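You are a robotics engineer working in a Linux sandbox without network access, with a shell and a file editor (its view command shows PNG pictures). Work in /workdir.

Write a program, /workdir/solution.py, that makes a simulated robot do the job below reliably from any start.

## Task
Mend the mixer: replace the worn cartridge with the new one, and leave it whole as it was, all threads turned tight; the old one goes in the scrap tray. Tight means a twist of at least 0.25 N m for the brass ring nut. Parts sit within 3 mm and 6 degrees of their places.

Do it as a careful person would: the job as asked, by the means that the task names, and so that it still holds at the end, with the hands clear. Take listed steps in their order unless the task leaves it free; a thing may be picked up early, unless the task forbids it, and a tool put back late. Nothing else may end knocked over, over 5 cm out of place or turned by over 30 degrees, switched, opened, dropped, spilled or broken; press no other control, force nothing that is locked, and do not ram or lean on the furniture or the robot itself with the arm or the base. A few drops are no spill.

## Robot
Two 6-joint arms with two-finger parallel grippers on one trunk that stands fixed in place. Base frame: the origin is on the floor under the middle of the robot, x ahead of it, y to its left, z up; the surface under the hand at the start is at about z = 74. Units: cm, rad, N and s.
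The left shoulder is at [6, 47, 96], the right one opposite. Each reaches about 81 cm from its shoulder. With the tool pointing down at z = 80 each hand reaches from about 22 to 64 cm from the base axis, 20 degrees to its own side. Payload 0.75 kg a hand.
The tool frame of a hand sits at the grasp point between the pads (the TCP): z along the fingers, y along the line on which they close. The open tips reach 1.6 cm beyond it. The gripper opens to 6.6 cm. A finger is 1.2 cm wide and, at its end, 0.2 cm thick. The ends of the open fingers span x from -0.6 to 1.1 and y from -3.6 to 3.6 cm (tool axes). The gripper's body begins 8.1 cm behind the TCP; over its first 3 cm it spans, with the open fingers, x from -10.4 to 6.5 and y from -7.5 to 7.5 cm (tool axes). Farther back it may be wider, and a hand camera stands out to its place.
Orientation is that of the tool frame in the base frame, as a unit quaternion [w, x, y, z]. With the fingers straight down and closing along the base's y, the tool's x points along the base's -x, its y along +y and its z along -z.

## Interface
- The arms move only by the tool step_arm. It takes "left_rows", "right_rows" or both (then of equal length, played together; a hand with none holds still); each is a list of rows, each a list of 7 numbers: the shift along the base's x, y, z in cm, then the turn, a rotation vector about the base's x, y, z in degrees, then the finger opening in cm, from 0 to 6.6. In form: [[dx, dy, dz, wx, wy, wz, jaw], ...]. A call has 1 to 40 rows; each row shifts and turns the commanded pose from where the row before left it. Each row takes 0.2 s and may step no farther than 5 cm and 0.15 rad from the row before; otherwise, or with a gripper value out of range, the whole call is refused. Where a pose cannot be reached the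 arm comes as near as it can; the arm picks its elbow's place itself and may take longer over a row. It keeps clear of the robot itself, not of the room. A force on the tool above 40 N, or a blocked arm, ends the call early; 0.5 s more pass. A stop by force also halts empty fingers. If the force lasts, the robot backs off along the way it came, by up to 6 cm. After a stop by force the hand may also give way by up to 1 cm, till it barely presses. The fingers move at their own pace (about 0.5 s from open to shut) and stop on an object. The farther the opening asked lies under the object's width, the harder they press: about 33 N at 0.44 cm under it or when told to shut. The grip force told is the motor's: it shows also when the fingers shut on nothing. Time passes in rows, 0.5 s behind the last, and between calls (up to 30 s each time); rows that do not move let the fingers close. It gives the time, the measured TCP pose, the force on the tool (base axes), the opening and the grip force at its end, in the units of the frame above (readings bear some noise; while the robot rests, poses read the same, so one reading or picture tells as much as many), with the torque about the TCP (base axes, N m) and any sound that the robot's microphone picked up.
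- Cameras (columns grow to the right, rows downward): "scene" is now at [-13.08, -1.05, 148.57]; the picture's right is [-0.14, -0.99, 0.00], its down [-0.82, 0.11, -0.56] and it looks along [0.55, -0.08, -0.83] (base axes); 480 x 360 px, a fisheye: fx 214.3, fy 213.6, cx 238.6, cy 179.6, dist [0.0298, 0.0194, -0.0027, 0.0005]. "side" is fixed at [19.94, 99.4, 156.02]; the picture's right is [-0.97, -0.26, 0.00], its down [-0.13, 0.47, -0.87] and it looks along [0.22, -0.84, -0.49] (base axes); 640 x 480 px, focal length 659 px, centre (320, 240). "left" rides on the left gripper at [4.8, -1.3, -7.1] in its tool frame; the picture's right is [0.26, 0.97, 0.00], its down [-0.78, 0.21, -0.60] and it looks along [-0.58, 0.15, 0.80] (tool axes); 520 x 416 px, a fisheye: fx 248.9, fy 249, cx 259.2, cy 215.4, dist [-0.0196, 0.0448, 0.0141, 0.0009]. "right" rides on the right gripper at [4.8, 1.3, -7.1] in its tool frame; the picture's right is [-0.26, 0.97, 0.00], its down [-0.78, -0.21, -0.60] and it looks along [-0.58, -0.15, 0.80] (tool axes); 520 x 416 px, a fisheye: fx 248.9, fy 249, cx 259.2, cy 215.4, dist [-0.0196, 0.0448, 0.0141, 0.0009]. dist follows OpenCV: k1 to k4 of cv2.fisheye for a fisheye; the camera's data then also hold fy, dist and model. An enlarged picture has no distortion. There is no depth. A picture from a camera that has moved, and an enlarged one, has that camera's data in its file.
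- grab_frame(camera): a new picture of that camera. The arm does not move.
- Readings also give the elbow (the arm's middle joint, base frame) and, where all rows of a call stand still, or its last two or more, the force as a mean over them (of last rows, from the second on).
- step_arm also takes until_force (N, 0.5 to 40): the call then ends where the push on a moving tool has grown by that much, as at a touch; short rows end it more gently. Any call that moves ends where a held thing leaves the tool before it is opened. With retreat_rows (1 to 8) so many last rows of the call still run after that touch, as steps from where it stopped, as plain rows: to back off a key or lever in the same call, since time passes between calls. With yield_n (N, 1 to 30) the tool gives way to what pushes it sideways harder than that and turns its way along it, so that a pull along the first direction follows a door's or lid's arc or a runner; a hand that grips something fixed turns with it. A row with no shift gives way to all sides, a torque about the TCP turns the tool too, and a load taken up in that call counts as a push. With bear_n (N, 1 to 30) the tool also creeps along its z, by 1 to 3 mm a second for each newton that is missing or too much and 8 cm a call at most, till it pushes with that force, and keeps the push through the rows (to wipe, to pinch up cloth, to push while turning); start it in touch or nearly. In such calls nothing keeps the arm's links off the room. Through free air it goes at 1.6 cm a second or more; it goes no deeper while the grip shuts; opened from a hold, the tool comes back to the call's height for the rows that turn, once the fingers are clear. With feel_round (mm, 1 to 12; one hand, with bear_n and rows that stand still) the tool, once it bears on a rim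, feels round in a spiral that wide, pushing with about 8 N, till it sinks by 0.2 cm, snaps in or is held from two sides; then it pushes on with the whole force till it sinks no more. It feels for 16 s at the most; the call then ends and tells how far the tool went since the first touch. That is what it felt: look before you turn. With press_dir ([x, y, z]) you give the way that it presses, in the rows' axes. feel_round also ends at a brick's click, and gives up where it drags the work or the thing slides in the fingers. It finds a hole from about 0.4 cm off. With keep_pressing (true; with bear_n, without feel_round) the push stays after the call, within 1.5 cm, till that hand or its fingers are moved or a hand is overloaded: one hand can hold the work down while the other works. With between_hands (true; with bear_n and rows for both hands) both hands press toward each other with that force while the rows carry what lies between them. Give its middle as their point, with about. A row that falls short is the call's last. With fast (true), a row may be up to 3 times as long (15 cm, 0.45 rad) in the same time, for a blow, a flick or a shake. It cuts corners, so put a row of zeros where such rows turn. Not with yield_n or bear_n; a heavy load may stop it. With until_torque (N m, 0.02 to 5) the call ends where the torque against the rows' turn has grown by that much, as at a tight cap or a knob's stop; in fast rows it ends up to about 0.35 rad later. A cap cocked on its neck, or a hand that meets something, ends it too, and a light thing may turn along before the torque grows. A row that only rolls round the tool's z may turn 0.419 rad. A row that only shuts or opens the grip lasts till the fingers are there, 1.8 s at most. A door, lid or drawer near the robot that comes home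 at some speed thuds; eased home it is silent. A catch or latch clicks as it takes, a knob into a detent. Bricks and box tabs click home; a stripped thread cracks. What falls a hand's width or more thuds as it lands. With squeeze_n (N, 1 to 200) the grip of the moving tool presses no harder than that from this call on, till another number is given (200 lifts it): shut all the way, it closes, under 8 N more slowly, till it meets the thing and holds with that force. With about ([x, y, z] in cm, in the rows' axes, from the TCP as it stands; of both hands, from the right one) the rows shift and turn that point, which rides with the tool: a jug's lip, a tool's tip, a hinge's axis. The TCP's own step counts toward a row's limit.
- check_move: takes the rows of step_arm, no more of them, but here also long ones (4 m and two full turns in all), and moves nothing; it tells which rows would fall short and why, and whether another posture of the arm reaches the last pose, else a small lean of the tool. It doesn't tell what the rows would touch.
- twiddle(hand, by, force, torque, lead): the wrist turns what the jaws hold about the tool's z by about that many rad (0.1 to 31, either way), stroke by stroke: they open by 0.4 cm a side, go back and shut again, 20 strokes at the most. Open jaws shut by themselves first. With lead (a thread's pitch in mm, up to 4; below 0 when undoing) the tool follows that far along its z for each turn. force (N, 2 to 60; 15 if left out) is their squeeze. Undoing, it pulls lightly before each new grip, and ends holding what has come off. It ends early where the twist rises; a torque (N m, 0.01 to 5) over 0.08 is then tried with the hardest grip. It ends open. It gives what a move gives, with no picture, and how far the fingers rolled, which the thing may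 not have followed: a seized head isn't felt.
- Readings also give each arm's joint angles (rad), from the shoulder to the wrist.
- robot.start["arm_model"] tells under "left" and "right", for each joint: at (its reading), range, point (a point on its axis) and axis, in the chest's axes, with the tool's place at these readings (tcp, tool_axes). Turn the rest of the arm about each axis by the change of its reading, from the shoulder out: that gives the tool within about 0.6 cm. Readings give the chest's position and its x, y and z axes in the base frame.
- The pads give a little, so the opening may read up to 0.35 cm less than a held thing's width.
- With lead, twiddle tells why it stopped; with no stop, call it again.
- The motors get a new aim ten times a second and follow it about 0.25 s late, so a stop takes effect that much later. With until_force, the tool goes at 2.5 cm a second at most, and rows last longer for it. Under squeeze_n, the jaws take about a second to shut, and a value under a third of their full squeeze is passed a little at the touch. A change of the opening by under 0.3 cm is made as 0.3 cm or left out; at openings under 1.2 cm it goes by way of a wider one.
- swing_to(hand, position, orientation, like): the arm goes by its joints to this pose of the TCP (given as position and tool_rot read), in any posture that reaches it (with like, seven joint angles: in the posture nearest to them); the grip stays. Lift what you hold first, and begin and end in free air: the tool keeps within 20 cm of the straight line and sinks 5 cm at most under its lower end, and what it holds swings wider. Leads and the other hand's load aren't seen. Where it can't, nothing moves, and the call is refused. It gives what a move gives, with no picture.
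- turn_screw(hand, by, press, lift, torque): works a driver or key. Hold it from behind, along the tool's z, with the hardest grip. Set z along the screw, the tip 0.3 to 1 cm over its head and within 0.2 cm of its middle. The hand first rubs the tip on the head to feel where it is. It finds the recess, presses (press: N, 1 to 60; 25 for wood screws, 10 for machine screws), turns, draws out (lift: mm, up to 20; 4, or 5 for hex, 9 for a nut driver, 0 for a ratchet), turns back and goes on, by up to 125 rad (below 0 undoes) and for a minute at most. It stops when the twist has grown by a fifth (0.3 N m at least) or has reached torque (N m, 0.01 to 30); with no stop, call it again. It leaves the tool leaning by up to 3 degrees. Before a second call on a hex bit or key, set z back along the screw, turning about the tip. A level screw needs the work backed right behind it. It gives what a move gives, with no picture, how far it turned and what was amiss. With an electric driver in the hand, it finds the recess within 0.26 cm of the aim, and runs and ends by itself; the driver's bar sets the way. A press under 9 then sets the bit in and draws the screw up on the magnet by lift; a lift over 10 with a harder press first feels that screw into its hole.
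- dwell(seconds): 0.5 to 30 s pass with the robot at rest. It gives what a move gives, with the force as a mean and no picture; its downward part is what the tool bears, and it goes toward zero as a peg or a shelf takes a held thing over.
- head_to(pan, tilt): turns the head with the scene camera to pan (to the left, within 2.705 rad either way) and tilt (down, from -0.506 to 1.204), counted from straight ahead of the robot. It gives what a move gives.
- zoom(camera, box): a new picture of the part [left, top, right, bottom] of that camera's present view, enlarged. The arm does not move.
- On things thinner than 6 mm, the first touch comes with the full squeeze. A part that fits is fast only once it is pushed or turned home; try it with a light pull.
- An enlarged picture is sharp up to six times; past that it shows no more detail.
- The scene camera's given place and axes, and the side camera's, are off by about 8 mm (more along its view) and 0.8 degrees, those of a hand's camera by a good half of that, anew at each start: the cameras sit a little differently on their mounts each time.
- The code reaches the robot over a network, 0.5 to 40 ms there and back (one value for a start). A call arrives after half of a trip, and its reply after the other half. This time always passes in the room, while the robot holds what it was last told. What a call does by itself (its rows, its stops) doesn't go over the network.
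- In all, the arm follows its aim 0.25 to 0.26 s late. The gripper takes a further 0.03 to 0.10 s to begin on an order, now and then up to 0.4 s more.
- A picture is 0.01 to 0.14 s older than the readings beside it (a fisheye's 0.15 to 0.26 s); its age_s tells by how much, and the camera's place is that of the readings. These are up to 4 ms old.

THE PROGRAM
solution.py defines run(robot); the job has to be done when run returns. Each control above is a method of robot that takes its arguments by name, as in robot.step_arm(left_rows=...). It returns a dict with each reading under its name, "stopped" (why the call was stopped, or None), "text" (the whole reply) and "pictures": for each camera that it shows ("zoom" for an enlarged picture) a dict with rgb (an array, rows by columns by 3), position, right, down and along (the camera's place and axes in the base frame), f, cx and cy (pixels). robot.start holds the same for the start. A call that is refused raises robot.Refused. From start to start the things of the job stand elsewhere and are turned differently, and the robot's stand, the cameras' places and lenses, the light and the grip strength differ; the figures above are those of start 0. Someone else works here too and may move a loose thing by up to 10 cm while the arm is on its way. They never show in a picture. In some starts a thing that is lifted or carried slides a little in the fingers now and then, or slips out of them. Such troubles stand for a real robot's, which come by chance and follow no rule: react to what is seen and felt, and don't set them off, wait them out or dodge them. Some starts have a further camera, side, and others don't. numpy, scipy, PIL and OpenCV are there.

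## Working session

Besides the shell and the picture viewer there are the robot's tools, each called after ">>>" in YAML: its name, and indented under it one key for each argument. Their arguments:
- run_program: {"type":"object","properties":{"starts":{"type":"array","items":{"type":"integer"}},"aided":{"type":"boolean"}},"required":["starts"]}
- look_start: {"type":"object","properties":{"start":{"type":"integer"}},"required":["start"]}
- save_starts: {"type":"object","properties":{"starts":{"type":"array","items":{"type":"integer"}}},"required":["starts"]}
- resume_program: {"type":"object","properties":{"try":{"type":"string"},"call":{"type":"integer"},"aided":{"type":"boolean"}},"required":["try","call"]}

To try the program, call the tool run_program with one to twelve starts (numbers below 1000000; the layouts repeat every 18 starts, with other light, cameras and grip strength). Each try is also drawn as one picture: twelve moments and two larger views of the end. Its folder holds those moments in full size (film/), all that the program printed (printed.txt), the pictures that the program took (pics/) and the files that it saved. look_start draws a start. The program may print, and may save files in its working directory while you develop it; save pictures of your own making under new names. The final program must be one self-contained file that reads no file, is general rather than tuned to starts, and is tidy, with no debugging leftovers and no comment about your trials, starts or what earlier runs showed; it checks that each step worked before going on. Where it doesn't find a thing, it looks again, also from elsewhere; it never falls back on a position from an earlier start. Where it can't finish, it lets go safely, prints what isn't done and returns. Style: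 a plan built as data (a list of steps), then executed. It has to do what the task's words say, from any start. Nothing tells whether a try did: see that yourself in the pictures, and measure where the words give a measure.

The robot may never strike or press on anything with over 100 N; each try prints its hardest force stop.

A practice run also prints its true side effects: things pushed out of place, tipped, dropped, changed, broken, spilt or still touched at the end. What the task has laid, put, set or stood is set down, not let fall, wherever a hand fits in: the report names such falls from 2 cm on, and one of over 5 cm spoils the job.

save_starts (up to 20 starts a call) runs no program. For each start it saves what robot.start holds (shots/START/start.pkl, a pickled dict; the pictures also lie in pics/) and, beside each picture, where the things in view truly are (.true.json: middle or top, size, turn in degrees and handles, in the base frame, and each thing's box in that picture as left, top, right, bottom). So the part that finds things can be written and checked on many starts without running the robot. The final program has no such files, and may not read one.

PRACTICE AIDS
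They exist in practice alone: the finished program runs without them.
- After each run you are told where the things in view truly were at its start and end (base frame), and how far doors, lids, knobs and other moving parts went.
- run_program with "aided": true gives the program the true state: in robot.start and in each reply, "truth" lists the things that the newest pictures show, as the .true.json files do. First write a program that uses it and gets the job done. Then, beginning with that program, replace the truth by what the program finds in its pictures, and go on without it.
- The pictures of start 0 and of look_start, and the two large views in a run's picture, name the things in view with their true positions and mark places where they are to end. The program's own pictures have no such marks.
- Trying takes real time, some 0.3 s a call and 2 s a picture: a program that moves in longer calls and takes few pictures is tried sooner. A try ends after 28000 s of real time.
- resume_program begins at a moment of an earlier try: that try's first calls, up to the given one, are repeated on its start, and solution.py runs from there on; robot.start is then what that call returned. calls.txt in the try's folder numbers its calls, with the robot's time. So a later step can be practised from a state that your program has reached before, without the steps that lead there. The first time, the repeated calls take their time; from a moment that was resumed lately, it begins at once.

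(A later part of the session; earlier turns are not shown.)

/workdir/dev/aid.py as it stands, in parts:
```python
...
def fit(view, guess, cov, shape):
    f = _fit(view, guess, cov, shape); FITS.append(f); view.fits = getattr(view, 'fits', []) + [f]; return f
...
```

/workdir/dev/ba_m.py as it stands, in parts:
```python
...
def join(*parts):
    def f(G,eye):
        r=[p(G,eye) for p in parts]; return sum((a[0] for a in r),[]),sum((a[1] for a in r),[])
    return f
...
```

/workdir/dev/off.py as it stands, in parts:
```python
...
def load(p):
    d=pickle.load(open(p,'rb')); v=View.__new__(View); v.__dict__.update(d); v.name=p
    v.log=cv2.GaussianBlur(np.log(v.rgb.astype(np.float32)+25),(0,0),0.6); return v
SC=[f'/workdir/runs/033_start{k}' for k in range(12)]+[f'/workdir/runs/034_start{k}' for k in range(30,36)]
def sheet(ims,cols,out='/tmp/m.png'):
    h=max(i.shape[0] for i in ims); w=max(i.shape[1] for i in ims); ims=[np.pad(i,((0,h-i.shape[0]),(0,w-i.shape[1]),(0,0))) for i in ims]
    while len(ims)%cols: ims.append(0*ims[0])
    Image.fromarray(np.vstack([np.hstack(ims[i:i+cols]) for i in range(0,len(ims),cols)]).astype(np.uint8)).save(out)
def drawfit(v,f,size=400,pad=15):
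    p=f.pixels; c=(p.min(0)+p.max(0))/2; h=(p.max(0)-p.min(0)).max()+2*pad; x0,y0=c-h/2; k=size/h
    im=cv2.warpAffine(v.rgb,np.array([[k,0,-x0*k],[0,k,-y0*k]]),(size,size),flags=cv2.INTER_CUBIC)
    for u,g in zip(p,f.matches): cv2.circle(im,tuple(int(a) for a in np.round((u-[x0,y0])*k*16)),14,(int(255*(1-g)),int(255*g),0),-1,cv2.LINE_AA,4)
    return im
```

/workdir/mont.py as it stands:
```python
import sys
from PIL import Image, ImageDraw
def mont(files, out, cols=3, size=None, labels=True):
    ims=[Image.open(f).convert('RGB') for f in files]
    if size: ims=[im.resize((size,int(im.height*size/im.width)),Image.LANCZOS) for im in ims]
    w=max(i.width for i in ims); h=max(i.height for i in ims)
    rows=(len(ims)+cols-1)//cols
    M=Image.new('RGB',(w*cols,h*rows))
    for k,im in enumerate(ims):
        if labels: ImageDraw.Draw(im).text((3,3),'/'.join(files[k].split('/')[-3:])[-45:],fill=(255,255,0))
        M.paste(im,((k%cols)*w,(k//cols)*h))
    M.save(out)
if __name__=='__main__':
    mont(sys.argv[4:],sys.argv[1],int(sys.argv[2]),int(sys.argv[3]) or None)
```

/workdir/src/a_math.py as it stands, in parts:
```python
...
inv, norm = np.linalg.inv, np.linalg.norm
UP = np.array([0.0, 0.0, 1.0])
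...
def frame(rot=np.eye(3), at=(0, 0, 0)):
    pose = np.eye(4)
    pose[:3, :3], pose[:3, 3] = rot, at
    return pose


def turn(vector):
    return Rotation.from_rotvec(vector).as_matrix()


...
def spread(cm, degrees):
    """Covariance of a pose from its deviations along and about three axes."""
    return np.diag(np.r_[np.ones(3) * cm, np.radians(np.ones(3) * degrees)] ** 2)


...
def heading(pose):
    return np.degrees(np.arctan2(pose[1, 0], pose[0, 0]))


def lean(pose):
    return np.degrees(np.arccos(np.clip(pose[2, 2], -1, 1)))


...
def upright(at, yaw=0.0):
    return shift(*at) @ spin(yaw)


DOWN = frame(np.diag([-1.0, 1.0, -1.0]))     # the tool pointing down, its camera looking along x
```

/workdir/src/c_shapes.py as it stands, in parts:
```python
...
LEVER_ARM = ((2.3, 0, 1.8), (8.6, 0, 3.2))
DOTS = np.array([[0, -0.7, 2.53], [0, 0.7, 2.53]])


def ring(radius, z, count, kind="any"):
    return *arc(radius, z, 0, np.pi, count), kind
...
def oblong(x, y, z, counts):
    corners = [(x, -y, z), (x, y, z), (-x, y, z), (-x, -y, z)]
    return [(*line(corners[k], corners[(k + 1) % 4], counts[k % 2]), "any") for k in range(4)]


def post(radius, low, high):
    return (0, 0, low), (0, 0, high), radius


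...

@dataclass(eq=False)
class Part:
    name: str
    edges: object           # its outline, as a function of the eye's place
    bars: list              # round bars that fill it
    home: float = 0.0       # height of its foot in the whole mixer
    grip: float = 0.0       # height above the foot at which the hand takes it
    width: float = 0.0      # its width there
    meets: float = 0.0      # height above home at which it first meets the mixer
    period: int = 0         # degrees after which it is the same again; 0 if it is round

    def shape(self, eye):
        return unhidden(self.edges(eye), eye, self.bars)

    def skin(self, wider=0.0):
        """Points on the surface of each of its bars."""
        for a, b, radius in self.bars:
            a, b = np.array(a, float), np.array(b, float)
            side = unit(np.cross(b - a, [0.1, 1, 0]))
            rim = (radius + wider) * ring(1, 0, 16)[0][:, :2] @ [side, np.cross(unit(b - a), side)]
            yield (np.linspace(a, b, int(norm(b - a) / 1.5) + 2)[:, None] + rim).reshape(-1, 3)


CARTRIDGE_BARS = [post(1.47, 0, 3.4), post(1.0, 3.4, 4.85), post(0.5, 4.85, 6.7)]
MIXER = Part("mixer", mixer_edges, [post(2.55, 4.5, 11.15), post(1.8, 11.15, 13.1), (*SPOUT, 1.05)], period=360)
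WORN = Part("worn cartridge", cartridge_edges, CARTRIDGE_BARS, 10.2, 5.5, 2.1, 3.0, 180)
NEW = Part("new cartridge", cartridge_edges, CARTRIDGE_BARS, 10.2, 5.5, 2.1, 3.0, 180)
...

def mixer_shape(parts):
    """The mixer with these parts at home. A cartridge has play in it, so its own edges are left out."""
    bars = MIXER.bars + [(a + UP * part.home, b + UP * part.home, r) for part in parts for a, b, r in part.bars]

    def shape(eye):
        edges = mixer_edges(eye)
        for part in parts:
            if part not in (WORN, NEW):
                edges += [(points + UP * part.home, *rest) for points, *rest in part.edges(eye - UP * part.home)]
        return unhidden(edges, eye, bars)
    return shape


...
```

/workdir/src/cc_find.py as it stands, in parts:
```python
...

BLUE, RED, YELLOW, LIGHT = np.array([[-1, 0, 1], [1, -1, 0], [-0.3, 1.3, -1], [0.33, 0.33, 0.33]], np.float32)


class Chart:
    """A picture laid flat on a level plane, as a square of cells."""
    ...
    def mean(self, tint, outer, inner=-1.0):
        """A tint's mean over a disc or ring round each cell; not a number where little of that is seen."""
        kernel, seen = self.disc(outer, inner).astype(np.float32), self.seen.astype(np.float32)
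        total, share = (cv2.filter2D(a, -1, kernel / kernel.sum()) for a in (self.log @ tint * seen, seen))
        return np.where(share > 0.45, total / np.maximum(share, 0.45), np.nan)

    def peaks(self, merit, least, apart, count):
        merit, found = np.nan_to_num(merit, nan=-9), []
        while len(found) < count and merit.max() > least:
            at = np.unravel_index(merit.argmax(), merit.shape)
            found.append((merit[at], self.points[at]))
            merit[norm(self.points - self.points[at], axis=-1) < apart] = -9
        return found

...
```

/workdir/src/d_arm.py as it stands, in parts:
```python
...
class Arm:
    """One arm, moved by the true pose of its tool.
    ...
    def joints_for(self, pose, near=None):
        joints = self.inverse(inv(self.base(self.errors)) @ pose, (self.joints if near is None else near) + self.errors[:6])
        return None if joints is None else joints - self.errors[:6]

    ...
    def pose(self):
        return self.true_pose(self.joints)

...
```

View /tmp/m.png

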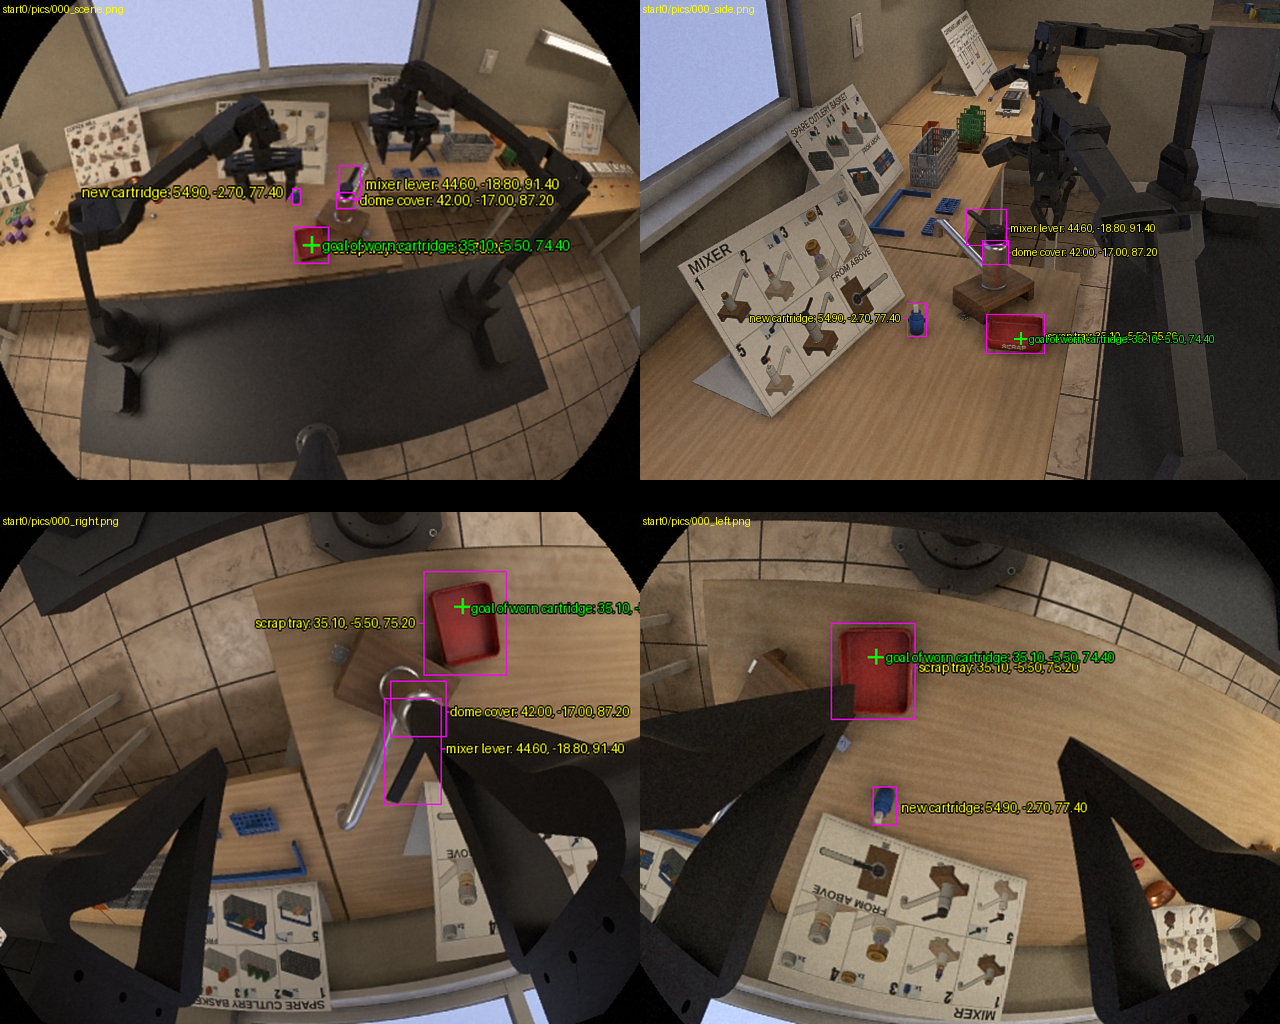

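```bash
cd /workdir && for r in 012 019 020 021 023 026; do echo "== $r"; awk '/^def run/{p=1} p' runs/${r}_start4/solution.py | cut -c1-260; done
```

```text
== 012
def run(robot):
    x = X(robot, '/workdir/runs/011_start4/ck92.pkl'); A = x.A; at = x.at
    x.roll(-120)
    for i in range(5):
        A.grip(0); x.where()
        for j in range(4):
            x.roll(60, dz=0.03, step=10 if i + j == 0 else 20); x.tr('nut')
        x.sm(14, 4); x.see()
        x.ck()
        A.grip(6.0); x.roll(-240); x.tr('nut')
== 019
def run(robot):
    x = X(robot, '/workdir/runs/012_start4/ck160.pkl'); A = x.A; at = x.at
    A.go(at(20, 159), pace=.5); A.go(at(20, 40)); x.tr('nut')
    home = lambda z, dx=0, dy=0: x.M @ shift(dx, dy, 14.25 + z) @ spin(40) @ shift(.08, -.05) @ DOWN
    for dx, dy in [(0, 0), (.1, 0), (-.1, 0), (0, .1), (0, -.1), (.18, 0), (-.18, 0), (0, .18), (0, -.18), (.28, 0), (0, -.28)]:
        log('TEST', dx, dy)
        A.settle(home(1.9, dx, dy)); x.where(); x.tr('nut')
        for d in (.7, .6, .7): x.down(d); x.tr('nut')
        A.go(home(4, dx, dy), pace=.8)
== 020
def run(robot):
    x = X(robot, '/workdir/runs/012_start4/ck160.pkl'); A = x.A; at = x.at
    A.go(at(20, 159), pace=.5); x.tr('nut')
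    home = lambda z, dx=0, dy=0: x.M @ shift(dx, dy, 14.25 + z) @ spin(159) @ shift(.08, -.05) @ DOWN
    A.settle(home(1.9)); x.down(1.8); x.tr('nut')
    for i in range(4):
        for j in range(2):
            x.roll(-120, dz=-0.05, until_torque=.3); x.tr('nut')
        A.grip(6.0); x.roll(240); A.grip(0); x.where()
    x.ck()
    x.roll(-240, step=10, dz=-.1, until_torque=.3); x.tr('nut'); x.see('nut'); x.ck()
    for i in range(14):
        x.roll(-1.5); x.tr('nut')
    A.grip(6.0); x.tr('nut')
== 021
def run(robot):
    x = X(robot, '/workdir/runs/009_start4/ck44.pkl'); A = x.A; at = x.at
    A.grip(0); H = A.pose; x.where()
    x.down(-5, pace=.5)
    home = lambda z, dx=0, dy=0: x.M @ shift(dx, dy, z) @ inv(x.M) @ H
    for dx, dy in [(0, 0), (.15, 0), (0, -.15), (-.25, 0), (0, .25)]:
        log('TEST', dx, dy)
        A.settle(home(3.4, dx, dy)); x.where(); x.tr('dome')
        for d in (.8, 2, .7, .4, .4, .4): x.down(d); x.tr('dome')
        x.down(-2, pace=.3); x.tr('dome')
        A.go(home(5, dx, dy), pace=.8)
== 023
def run(robot):
    x = X(robot, '/workdir/runs/022_start4/ck12.pkl'); A = x.A; at = x.at
    H = A.pose
    for k in range(3):
        log('TEST')
        for i in range(7): x.down(-.4 if i else -1); x.tr('lever')
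        for d in (1.5, 1, .5, .4, .4, .4, .4, .4, .3): 
            x.down(d); x.tr('lever')
            if 'snap' in A.reply['text'] or A.force[2] > 35: break
== 026
def run(robot):
    x = X(robot, '/workdir/runs/011_start4/ck92.pkl'); A = x.A; at = x.at
    A.go(at(19, 40))
    tour(x, 'nut', 19, 14)
```

```bash
cd /workdir && cat > /tmp/k.py <<'E'
exec(open('/workdir/dev/off.py').read())
class R: pass
r=R(); r.start=pickle.load(open(sorted(glob.glob('/workdir/shots/*/start.pkl'))[0],'rb'))
A=Arm(r,'right'); print(np.degrees(A.limits)); print(A.points, A.axes, np.degrees(A.joints), A.tool)
t=time.time()
for z in (76,80,90,95,100,105):
  for tilt in (0,15,30):
    s=''
    for d in (25,30,50,54,56,58,60,62,64,66,68,70,72):
        p=upright((6+d*np.cos(.7),-47+d*np.sin(.7),z),40)@frame(turn([0,-np.radians(tilt),0]))@DOWN
        q=A.joints_for(p); s+=' %d:%s'%(d,'-' if q is None else '%.0f'%np.degrees(q[2]))
    print(z,tilt,s)
print(time.time()-t)
E
python3 /tmp/k.py; ls shots
```

```text
[[-175.  175.]
 [-104.   70.]
 [   2.  178.]
 [-175.  175.]
 [-105.  126.]
 [-175.  175.]]
[[  6.02 -47.01  91.19]
 [  6.02 -47.01  95.99]
 [ 10.36 -43.55 126.07]
 [ 25.88 -31.17 128.52]
 [ 33.64 -24.98 129.74]
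 [ 33.52 -25.08 119.27]] [[ 0.    0.    1.  ]
 [-0.62  0.78  0.  ]
 [-0.62  0.78  0.  ]
 [ 0.78  0.62  0.12]
 [-0.62  0.78 -0.  ]
 [-0.01 -0.01 -1.  ]] [38.61 -0.8  83.75  0.02 97.82 38.33] [[ -1.    -0.    -0.01  33.42]
 [ -0.     1.    -0.01 -25.16]
 [  0.01  -0.01  -1.   109.77]
 [  0.     0.     0.     1.  ]]
76 0  25:142 30:132 50:80 54:65 56:56 58:45 60:27 62:- 64:- 66:- 68:- 70:- 72:-
76 15  25:153 30:143 50:96 54:84 56:77 58:70 60:62 62:52 64:39 66:- 68:- 70:- 72:-
76 30  25:162 30:152 50:108 54:98 56:92 58:86 60:80 62:73 64:65 66:56 68:44 70:26 72:-
80 0  25:142 30:131 50:79 54:65 56:55 58:44 60:25 62:- 64:- 66:- 68:- 70:- 72:-
80 15  25:152 30:142 50:95 54:83 56:77 58:69 60:61 62:51 64:38 66:- 68:- 70:- 72:-
80 30  25:162 30:153 50:108 54:98 56:92 58:86 60:80 62:73 64:65 66:56 68:45 70:27 72:-
90 0  25:135 30:125 50:73 54:57 56:47 58:31 60:- 62:- 64:- 66:- 68:- 70:- 72:-
90 15  25:145 30:136 50:90 54:78 56:71 58:63 60:54 62:42 64:22 66:- 68:- 70:- 72:-
90 30  25:155 30:147 50:105 54:94 56:88 58:82 60:76 62:68 64:60 66:50 68:37 70:- 72:-
95 0  25:129 30:119 50:67 54:49 56:36 58:- 60:- 62:- 64:- 66:- 68:- 70:- 72:-
95 15  25:138 30:130 50:85 54:72 56:65 58:57 60:46 62:31 64:- 66:- 68:- 70:- 72:-
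95 30  25:148 30:141 50:100 54:90 56:84 58:78 60:71 62:63 64:54 66:43 68:23 70:- 72:-
100 0  25:121 30:113 50:59 54:37 56:- 58:- 60:- 62:- 64:- 66:- 68:- 70:- 72:-
100 15  25:131 30:123 50:78 54:65 56:56 58:46 60:32 62:- 64:- 66:- 68:- 70:- 72:-
100 30  25:140 30:134 50:94 54:84 56:78 58:71 60:64 62:55 64:44 66:28 68:- 70:- 72:-
105 0  25:113 30:104 50:46 54:- 56:- 58:- 60:- 62:- 64:- 66:- 68:- 70:- 72:-
105 15  25:122 30:114 50:69 54:54 56:44 58:28 60:- 62:- 64:- 66:- 68:- 70:- 72:-
105 30  25:131 30:125 50:87 54:76 56:69 58:62 60:53 62:43 64:26 66:- 68:- 70:- 72:-
2.230983257293701
0
1
10
11
12
13
14
15
16
17
2
3
4
5
6
7
8
9
```

```bash
cd /workdir && python3 mont.py /tmp/m.png 4 390 runs/027_start4/v{335,342,346,352,357,363,370,377,384,385,328,326}.png runs/031_start4/v{403,404,414,415}.png; grep SEE runs/027_start4/log.txt | tail -26 | cut -c1-110
```

```text
SEE 317 None None  tool [-3.21  0.25 17.96] z[0.3 0.3] yaw 60.5 corr [0. 0. 0.] [0. 0. 0.]
SEE 318 None None  tool [-3.21  0.25 17.96] z[0.3 0.3] yaw 60.5 corr [0. 0. 0.] [0. 0. 0.]
SEE 321 neck True 89 0.66 tool [ 2.18 -4.43 17.2 ] z[0.5 0.9] yaw 110.3 corr [-0.07  0.02 -0.01] [0.01 0.08 0.
SEE 322 None None  tool [ 2.18 -4.43 17.2 ] z[0.5 0.9] yaw 110.3 corr [0. 0. 0.] [0. 0. 0.]
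SEE 323 None None  tool [ 2.18 -4.43 17.2 ] z[0.5 0.9] yaw 110.3 corr [0. 0. 0.] [0. 0. 0.]
SEE 326 neck True 89 0.57 tool [-0.34 -1.22 16.37] z[-0.   0.9] yaw 120.1 corr [ 0.04  0.06 -0.03] [ 0.08 -0.1
SEE 327 None None  tool [-0.34 -1.22 16.37] z[-0.   0.9] yaw 120.1 corr [0. 0. 0.] [0. 0. 0.]
SEE 328 None None  tool [-0.34 -1.22 16.37] z[-0.   0.9] yaw 120.1 corr [0. 0. 0.] [0. 0. 0.]
SEE 335 None None  tool [-13.95   2.78   6.77] z[0.7 1.7] yaw 76.1 corr [0. 0. 0.] [0. 0. 0.]
SEE 336 None None  tool [-13.95   2.78   6.77] z[0.7 1.7] yaw 76.1 corr [0. 0. 0.] [0. 0. 0.]
SEE 342 None None  tool [-14.8    3.39   9.23] z[-0.6  0. ] yaw 76.3 corr [0. 0. 0.] [0. 0. 0.]
SEE 343 None None  tool [-14.8    3.39   9.23] z[-0.6  0. ] yaw 76.3 corr [0. 0. 0.] [0. 0. 0.]
SEE 346 None None  tool [-16.25   3.48   9.26] z[-0.5 -0.6] yaw 35.3 corr [0. 0. 0.] [0. 0. 0.]
SEE 347 None None  tool [-16.25   3.48   9.26] z[-0.5 -0.6] yaw 35.3 corr [0. 0. 0.] [0. 0. 0.]
SEE 352 None None  tool [-13.68   3.5    8.81] z[-0.7 -0.2] yaw -14.2 corr [0. 0. 0.] [0. 0. 0.]
SEE 353 None None  tool [-13.68   3.5    8.81] z[-0.7 -0.2] yaw -14.2 corr [0. 0. 0.] [0. 0. 0.]
SEE 357 None None  tool [-17.46   4.2    8.29] z[-0.   0.1] yaw -14.5 corr [0. 0. 0.] [0. 0. 0.]
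SEE 358 None None  tool [-17.46   4.2    8.29] z[-0.   0.1] yaw -14.5 corr [0. 0. 0.] [0. 0. 0.]
SEE 363 None None  tool [-13.2    3.92  11.02] z[1.6 1.9] yaw 114.8 corr [0. 0. 0.] [0. 0. 0.]
SEE 364 None None  tool [-13.2    3.92  11.02] z[1.6 1.9] yaw 114.8 corr [0. 0. 0.] [0. 0. 0.]
SEE 370 None None  tool [-13.37   4.3    8.76] z[-0.4  0.9] yaw 165.7 corr [0. 0. 0.] [0. 0. 0.]
SEE 371 None None  tool [-13.37   4.3    8.76] z[-0.4  0.9] yaw 165.7 corr [0. 0. 0.] [0. 0. 0.]
SEE 377 None None  tool [-13.52   4.78  15.01] z[-0.1 -0.5] yaw 76.2 corr [0. 0. 0.] [0. 0. 0.]
SEE 378 None None  tool [-13.52   4.78  15.01] z[-0.1 -0.5] yaw 76.2 corr [0. 0. 0.] [0. 0. 0.]
SEE 384 None None  tool [-13.57   3.9    8.45] z[-0.  -0.4] yaw 75.7 corr [0. 0. 0.] [0. 0. 0.]
SEE 385 None None  tool [-13.57   3.9    8.45] z[-0.  -0.4] yaw 75.7 corr [0. 0. 0.] [0. 0. 0.]
```

View /tmp/m.png

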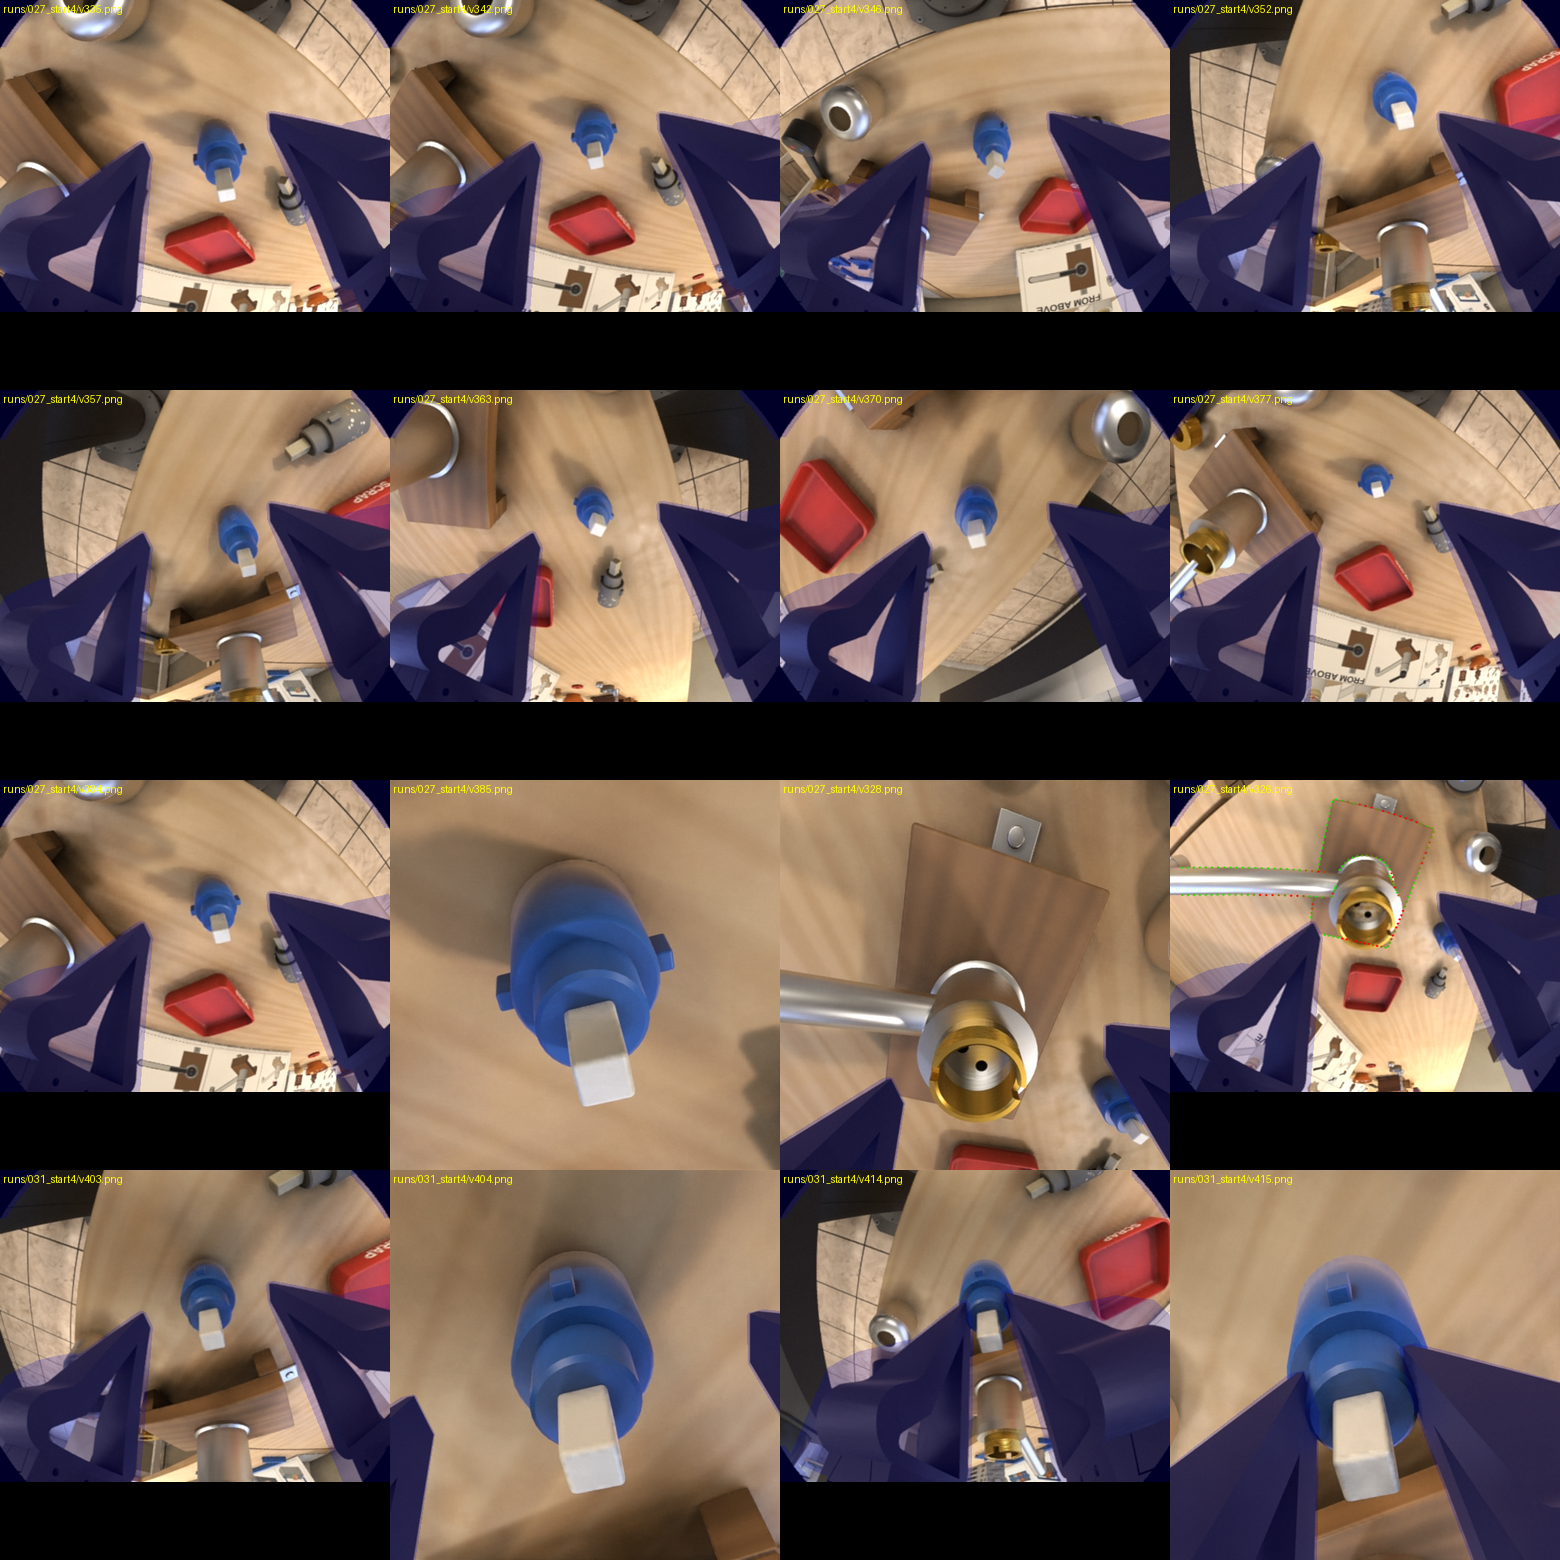

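```bash
cd /workdir && python3 - <<'E'
import re
s=open('src/c_shapes.py').read()
s=s.replace('''DOTS = np.array([[0, -0.7, 2.53], [0, 0.7, 2.53]])
''','''DOTS = np.array([[0, -0.7, 2.53], [0, 0.7, 2.53]])
TRAY_FLOOR = 0.4
BLUE, RED, YELLOW, LIGHT = np.array([[-1, 0, 1], [1, -1, 0], [-0.3, 1.3, -1], [0.33, 0.33, 0.33]], np.float32)
''')
s=s.replace('''@dataclass(eq=False)''','''def tray_edges(eye):
    edges = []
    for points, directions, _ in oblong(5.5, 4.5, 0, (20, 24)):
        far = (eye - points[0]) @ np.cross(directions[0], UP) < 0
        edges.append((points[2:-2] + UP * (2.45 if far else 0.1), directions[2:-2], "red"))
    return edges


@dataclass(eq=False)''')
open('src/c_shapes.py','w').write(s)
s=open('src/cc_find.py').read()
s=s.replace('''BLUE, RED, YELLOW, LIGHT = np.array([[-1, 0, 1], [1, -1, 0], [-0.3, 1.3, -1], [0.33, 0.33, 0.33]], np.float32)


''','')
open('src/cc_find.py','w').write(s)
E
cat > /tmp/t.py <<'E'
exec(open('/workdir/dev/off.py').read())
fs=[f'/workdir/runs/027_start4/v{k}.pkl' for k in (335,346,352,357,363,370,377,326,321,316)]
v=load(fs[0]); print({n:(t['centre'],t['yaw'],t['tilt'],t['size']) for n,t in v.truth.items()}); print(v.M)
P={'new cartridge':(3,1.3,BLUE),'worn cartridge':(1.5,1.3,BLUE),'brass ring nut':(1.5,2.2,YELLOW),'dome cover':(3.4,2.4,BLUE),'scrap tray':(1.2,4,RED)}
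for f in fs:
    v=load(f); s=''
    for n,(h,r,t) in P.items():
        c=np.array([*v.truth[n]['centre'][:2],74+h]); ch=Chart(v,c,14,.25)
        m=ch.mean(t,r); ring=ch.mean(t,r+2.5,r+1); med=np.nanmedian(m)
        pk=ch.peaks(np.minimum(m-ring,m-med),.1,3,3)
        s+=f' | {n[:4]} '+' '.join(f'{a:.2f}@{norm((b-c)[:2]):.1f}' for a,b in pk)
    print(f[-7:],s)
for d in SC:
    v=load(d+'/all.pkl'); s=''
    for n in ('new cartridge','scrap tray'):
        h,r,t=P[n]; tr=np.array([*v.truth[n]['centre'][:2],74+h]); c=np.array([45,5,74+h]); ch=Chart(v,c,36,.3)
        m=ch.mean(t,r); ring=ch.mean(t,r+3.5,r+1); med=np.nanmedian(m)
        pk=ch.peaks(np.minimum(m-ring,m-med),.1,2*r,3)
        s+=f' | {n[:4]} '+' '.join(f'{a:.2f}@{norm((b-tr)[:2]):.1f}' for a,b in pk)
    print(d[-7:],s)
E
python3 /tmp/t.py
```

```text
{'new cartridge': ([33.8, 0.0, 77.4], -139.0, 0, [3.0, 3.6, 6.8]), 'dome cover': ([27.6, -11.1, 76.0], -122.0, 0, [5.2, 5.2, 4.0]), 'mixer lever': ([30.5, -21.8, 75.2], -125.0, 26, [4.2, 10.6, 3.8]), 'scrap tray': ([48.1, 7.8, 75.2], -122.0, 0, [11.0, 9.0, 2.5]), 'fork grid': ([63.5, -40.5, 75.3], 0.0, 0, [5.4, 8.5, 2.6]), 'tap leaflet': ([70.8, 20.3, 87.3], -93.0, 0, [42.0, 19.3, 26.5]), 'worn cartridge': ([35.8, 10.3, 75.5], 152.0, 90, [3.0, 3.6, 6.8]), 'brass ring nut': ([36.4, -24.7, 75.5], -112.0, 13, [4.5, 4.4, 2.0])}
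[[  0.82   0.57   0.    42.  ]
 [ -0.57   0.82   0.   -12.  ]
 [  0.     0.     1.    74.  ]
 [  0.     0.     0.     1.  ]]
335.pkl  | new  1.07@0.2 0.35@11.7 0.30@11.5 | worn 1.06@9.9 0.30@3.9 0.24@0.8 | bras 0.10@14.1 | dome 0.55@12.2 0.28@0.4 0.15@11.5 | scra 0.38@5.6 0.35@2.8 0.34@2.5
346.pkl  | new  1.09@0.6 0.31@11.3 0.24@10.5 | worn 1.09@10.1 0.17@17.8 0.14@15.0 | bras 0.46@1.5 | dome 0.53@12.4 0.19@0.6 0.18@6.8 | scra 0.40@2.5 0.38@4.7 0.31@2.9
352.pkl  | new  1.09@0.6 0.22@8.8 0.22@14.0 | worn 1.13@10.2 0.24@0.8 0.15@15.8 | bras 0.45@1.1 0.14@2.4 0.11@2.1 | dome 0.43@12.9 0.20@14.9 0.18@15.8 | scra 0.45@3.1 0.25@4.1 0.18@5.9
357.pkl  | new  1.14@0.4 0.47@10.1 0.23@10.9 | worn 1.12@10.6 0.22@2.0 0.18@14.5 | bras 0.43@0.6 0.14@2.5 | dome 0.55@12.3 0.41@15.1 0.14@17.2 | scra 0.16@6.0
363.pkl  | new  1.06@0.2 0.28@11.3 0.20@8.4 | worn 1.09@10.4 0.28@2.8 0.23@0.2 | bras  | dome 0.47@12.6 0.22@11.7 0.18@11.9 | scra 0.38@4.0 0.28@3.0 0.22@6.8
370.pkl  | new  1.08@0.6 0.29@11.9 0.19@9.9 | worn 1.14@10.5 | bras  | dome 0.47@13.0 0.20@0.0 0.15@10.5 | scra 0.44@2.2 0.32@3.6 0.22@5.2
377.pkl  | new  1.00@0.2 0.50@11.7 0.29@11.5 | worn 1.02@10.4 0.28@2.5 0.21@0.8 | bras 0.52@0.7 0.17@15.2 0.12@3.5 | dome 0.45@12.2 0.23@1.0 0.15@11.5 | scra 0.41@2.1 0.39@3.5 0.27@3.3
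326.pkl  | new  0.98@0.6 0.32@16.8 0.32@12.0 | worn 0.94@9.8 0.24@2.7 0.24@7.3 | bras  | dome 0.82@11.7 0.20@13.5 0.19@0.4 | scra 0.43@2.3 0.33@4.1 0.26@3.2
321.pkl  | new  0.31@12.3 0.31@15.7 0.25@10.4 | worn 0.24@16.1 0.24@2.7 0.23@14.5 | bras 0.35@0.0 | dome 0.28@10.5 0.19@0.2 0.16@12.2 | scra 0.41@2.1 0.33@4.1 0.24@3.0
316.pkl  | new  1.05@0.5 0.29@14.1 0.25@10.6 | worn 1.08@10.2 0.24@2.0 0.17@1.0 | bras 0.44@0.0 0.27@17.2 0.19@15.9 | dome 0.50@12.4 0.19@11.5 | scra 0.51@2.3 0.30@2.8 0.28@4.7
_start0  | new  1.04@1.6 0.47@4.2 0.41@17.2 | scra 0.48@1.5
_start1  | new  1.06@2.0 0.60@49.8 0.58@52.3 | scra 0.43@1.7
_start2  | new  1.01@1.2 0.82@60.0 0.46@30.9 | scra 0.42@0.9
_start3  | new  0.99@0.6 0.46@33.6 0.39@25.9 | scra 0.35@2.3
_start4  | new  1.06@1.5 0.43@25.2 0.31@39.5 | scra 0.46@2.3 0.11@5.9
_start5  | new  0.91@0.5 0.74@57.3 0.67@48.4 | scra 0.42@2.1 0.19@5.9
_start6  | new  1.06@0.1 0.41@2.8 0.33@24.5 | scra 0.45@2.2
_start7  | new  0.98@0.8 0.43@31.0 0.24@13.7 | scra 0.45@3.0
_start8  | new  1.06@1.7 0.43@20.5 0.38@4.4 | scra 0.44@0.8
_start9  | new  1.03@1.8 0.41@24.6 0.32@4.2 | scra 0.43@1.9
start10  | new  1.01@1.4 0.95@40.4 0.74@51.1 | scra 0.42@2.6
start11  | new  0.88@1.6 0.44@29.6 0.34@21.6 | scra 0.39@2.9
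start30  | new  0.97@2.1 0.42@19.0 0.40@3.5 | scra 0.41@2.2
start31  | new  0.98@0.9 0.46@27.2 0.27@41.6 | scra 0.43@3.0Traceback (most recent call last):
  File "/tmp/t.py", line 16, in <module>
    h,r,t=P[n]; tr=np.array([*v.truth[n]['centre'][:2],74+h]); c=np.array([45,5,74+h]); ch=Chart(v,c,36,.3)
                              ~~~~~~~^^^
KeyError: 'scrap tray'
```

```bash
cd /workdir && python3 - <<'E'
s=open('src/c_shapes.py').read()
s=s.replace('[[-1, 0, 1], [1, -1, 0], [-0.3, 1.3, -1], [0.33, 0.33, 0.33]], np.float32)','[[-1, 0, 1], [1, -1.6, 0.6], [-0.3, 1.3, -1], [0.33, 0.33, 0.33]], np.float32)')
s=s.replace('''    period: int = 0         # degrees after which it is the same again; 0 if it is round
''','''    period: int = 0         # degrees after which it is the same again; 0 if it is round
    patch: tuple = ()       # what gives it away: a tint, its least and most excess over the table, height, two radii
''')
old=s[s.index('WORN = Part('):s.index('def mixer_shape')]
new='''WORN = Part("worn cartridge", cartridge_edges, CARTRIDGE_BARS, 10.2, 5.5, 2.1, 3.0, 180, (BLUE, 0.15, 0.65, 3.0, 1.3, -1))
NEW = Part("new cartridge", cartridge_edges, CARTRIDGE_BARS, 10.2, 5.5, 2.1, 3.0, 180, (BLUE, 0.65, 3.0, 3.0, 1.3, -1))
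NUT = Part("ring nut", nut_edges, [post(2.13, 0, 1.88)], 12.2, 2.0, 4.45, 1.4, 0, (YELLOW, 0.2, 3.0, 1.9, 2.1, 1.2))
DOME = Part("dome cover", dome_edges, [post(2.55, -0.05, 3.0), post(1.9, 3.0, 3.6)], 11.2, 2.5, 5.2, 3.0, 0,
            (BLUE, 0.15, 0.65, 3.8, 2.1, 1.2))
LEVER = Part("lever", lever_edges, [post(2.04, 0, 2.25), (*LEVER_ARM, 0.9)], 15.57, 2.0, 4.2, 1.4, 360)
TRAY = Part("scrap tray", tray_edges, [((x, -3.2, 1.2), (x, 3.2, 1.2), 1.3) for x in (-4.2, 4.2)], period=180,
            patch=(RED, 0.3, 3.0, 1.2, 5.0, -1))


'''
s=s.replace(old,new)
open('src/c_shapes.py','w').write(s)
E
cat > /tmp/t.py <<'E'
exec(open('/workdir/dev/off.py').read())
TRAY.bars=[]
def colour_guesses(view, part, middle, half):
    tint, least, most, height, outer, inner = part.patch
    chart = Chart(view, middle + UP * height, half, max(outer / 12, 0.2))
    merit = chart.mean(tint, outer, inner)
    merit = np.minimum(merit - np.nanmedian(merit), merit - chart.mean(tint, outer + 4, outer + 1.5) + 0.1)
    return [(level,at - UP * height) for level, at in chart.peaks(merit, least, 2 * outer + 1, 8) if level < most][:4]
N={NEW:'new cartridge',NUT:'brass ring nut',DOME:'dome cover',TRAY:'scrap tray'}
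fs=[f'/workdir/runs/027_start4/v{k}.pkl' for k in (335,346,352,357,363,370,377,326,321,316)]
ims=[]
for f in fs:
    v=load(f)
    for p,n in N.items():
        t=time.time(); c=np.array([*v.truth[n]['centre'][:2],74]); s=''
        for lv,at in colour_guesses(v,p,c+[3,3,0],13):
            cov=spread((.7,.7,.4),(1.5,1.5,15 if p.period else .1))
            F=max((fit(v,inv(v.pose)@upright(at,y),cov,p.shape) for y in ({NEW:(0,45),TRAY:(0,45,90,135)}.get(p,(0,)))),key=lambda F:F.score)
            W=v.pose@F.pose; s+=f' | {lv:.2f}@{norm((at-c)[:2]):.1f} sc{F.score:.0f} sh{F.share:.2f} n{F.count} e{norm((W[:3,3]-c)[:2]):.2f}'
            if norm((at-c)[:2])<3 and F.count: ims.append(drawfit(v,F,200)); s+=f' z{W[2,3]-74:.2f} l{lean(W):.1f} y{heading(W):.0f}'
        print(f[-7:-4],n[:4],f'{time.time()-t:.1f}s',s)
sheet(ims,8)
E
python3 /tmp/t.py
```

```text
335 new  0.8s  | 1.16@0.4 sc104 sh0.48 n228 e0.17 z-0.11 l0.1 y-42
335 bras 0.0s 
335 dome 0.2s  | 0.56@12.5 sc36 sh0.33 n112 e13.34 | 0.38@0.4 sc37 sh0.68 n54 e0.11 z-0.09 l0.6 y0
335 scra 0.2s  | 0.70@3.3 sc50 sh0.77 n72 e1.04
346 new  0.5s  | 1.14@0.6 sc106 sh0.46 n232 e0.18 z-0.13 l0.6 y42
346 bras 0.1s  | 0.45@2.1 sc35 sh0.46 n76 e2.22 z-0.05 l0.3 y0
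346 dome 0.4s  | 0.49@13.2 sc13 sh0.14 n112 e13.29 | 0.26@0.6 sc67 sh0.61 n112 e0.05 z-0.39 l1.6 y-0 | 0.21@12.0 sc12 sh0.21 n57 e12.15 | 0.20@6.0 sc32 sh0.30 n112 e7.24
346 scra 0.2s  | 0.65@1.9 sc40 sh0.92 n46 e1.00 z-0.53 l0.5 y59
352 new  0.6s  | 1.12@0.6 sc101 sh0.44 n232 e0.14 z-0.10 l0.3 y41
352 bras 0.1s  | 0.55@2.7 sc30 sh0.43 n76 e1.86 z0.53 l0.8 y0
352 dome 0.4s  | 0.47@12.2 sc16 sh0.15 n110 e11.83 | 0.34@15.6 sc11 sh0.22 n53 e15.29 | 0.22@14.5 sc16 sh0.27 n61 e14.68 | 0.18@16.1 sc14 sh0.13 n112 e16.89
352 scra 0.0s 
357 new  0.5s  | 1.19@0.6 sc109 sh0.47 n230 e0.10 z-0.15 l0.2 y40
357 bras 0.1s  | 0.42@0.8 sc64 sh0.43 n156 e1.05 z0.35 l1.5 y0
357 dome 0.3s  | 0.62@14.4 sc10 sh0.09 n105 e14.35 | 0.44@18.7 sc10 sh0.45 n23 e19.22 | 0.32@18.4 sc12 sh0.14 n95 e17.31 | 0.22@16.1 sc21 sh0.21 n112 e15.39
357 scra 0.0s 
363 new  0.5s  | 1.08@0.4 sc110 sh0.47 n234 e0.15 z-0.10 l0.1 y42
363 bras 0.0s 
363 dome 0.4s  | 0.47@12.4 sc16 sh0.14 n112 e12.52 | 0.36@13.3 sc11 sh0.10 n112 e13.05 | 0.22@8.4 sc17 sh0.18 n100 e7.92 | 0.20@16.3 sc10 sh0.09 n112 e16.60
363 scra 0.2s  | 0.42@3.4 sc3 sh0.15 n31 e2.46
370 new  0.6s  | 1.14@0.4 sc103 sh0.45 n229 e0.09 z-0.05 l0.3 y41
370 bras 0.0s 
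370 dome 0.2s  | 0.46@13.2 sc13 sh0.12 n112 e14.00 | 0.27@0.2 sc65 sh0.59 n109 e0.08 z-0.16 l0.4 y-0
370 scra 0.3s  | 0.45@0.9 sc54 sh0.89 n63 e0.27 z-0.13 l1.5 y58
377 new  0.5s  | 1.01@0.4 sc101 sh0.44 n229 e0.26 z-0.11 l0.8 y44
377 bras 0.2s  | 0.52@1.0 sc35 sh0.36 n96 e0.61 z0.17 l0.5 y0 | 0.50@16.7 sc41 sh0.27 n156 e17.03
377 dome 0.4s  | 0.46@13.2 sc19 sh0.18 n112 e13.47 | 0.22@11.8 sc6 sh0.27 n33 e11.33 | 0.20@1.0 sc13 sh0.41 n34 e0.15 z-0.02 l0.4 y0 | 0.17@16.2 sc13 sh0.12 n112 e16.67
377 scra 0.2s  | 0.74@0.8 sc50 sh0.75 n72 e0.76 z-0.67 l0.2 y58
326 new  0.4s  | 1.20@0.4 sc71 sh0.58 n123 e0.20 z0.00 l0.7 y50
326 bras 0.1s  | 0.41@17.5 sc56 sh0.38 n156 e19.10
326 dome 0.3s  | 0.26@0.2 sc52 sh0.47 n112 e0.04 z-0.18 l1.6 y0 | 0.24@7.0 sc15 sh0.16 n112 e5.46 | 0.21@11.9 sc11 sh0.10 n112 e11.59
326 scra 0.2s  | 0.63@0.9 sc60 sh0.89 n72 e0.86 z-0.50 l1.0 y59
321 new  0.0s 
321 bras 0.1s  | 0.49@0.2 sc54 sh0.56 n96 e0.20 z-0.09 l0.6 y-0
321 dome 0.3s  | 0.35@10.1 sc19 sh0.28 n73 e9.53 | 0.30@10.6 sc12 sh0.11 n112 e9.87 | 0.25@0.3 sc50 sh0.45 n112 e0.04 z-0.13 l1.5 y0 | 0.22@6.0 sc13 sh0.12 n112 e5.24
321 scra 0.2s  | 0.68@0.9 sc50 sh0.78 n72 e1.14 z-0.66 l1.1 y59
316 new  0.5s  | 1.09@0.4 sc120 sh0.51 n236 e0.18 z-0.09 l0.5 y46
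316 bras 0.3s  | 0.51@0.0 sc73 sh0.47 n156 e0.21 z-0.09 l0.8 y0 | 0.42@19.1 sc22 sh0.31 n86 e17.13 | 0.20@15.7 sc65 sh0.42 n156 e15.89
316 dome 0.2s  | 0.51@12.3 sc19 sh0.18 n112 e12.84 | 0.17@16.0 sc39 sh0.36 n112 e14.97
316 scra 0.2s  | 0.49@2.1 sc17 sh0.89 n26 e0.42 z-0.04 l0.4 y59
```

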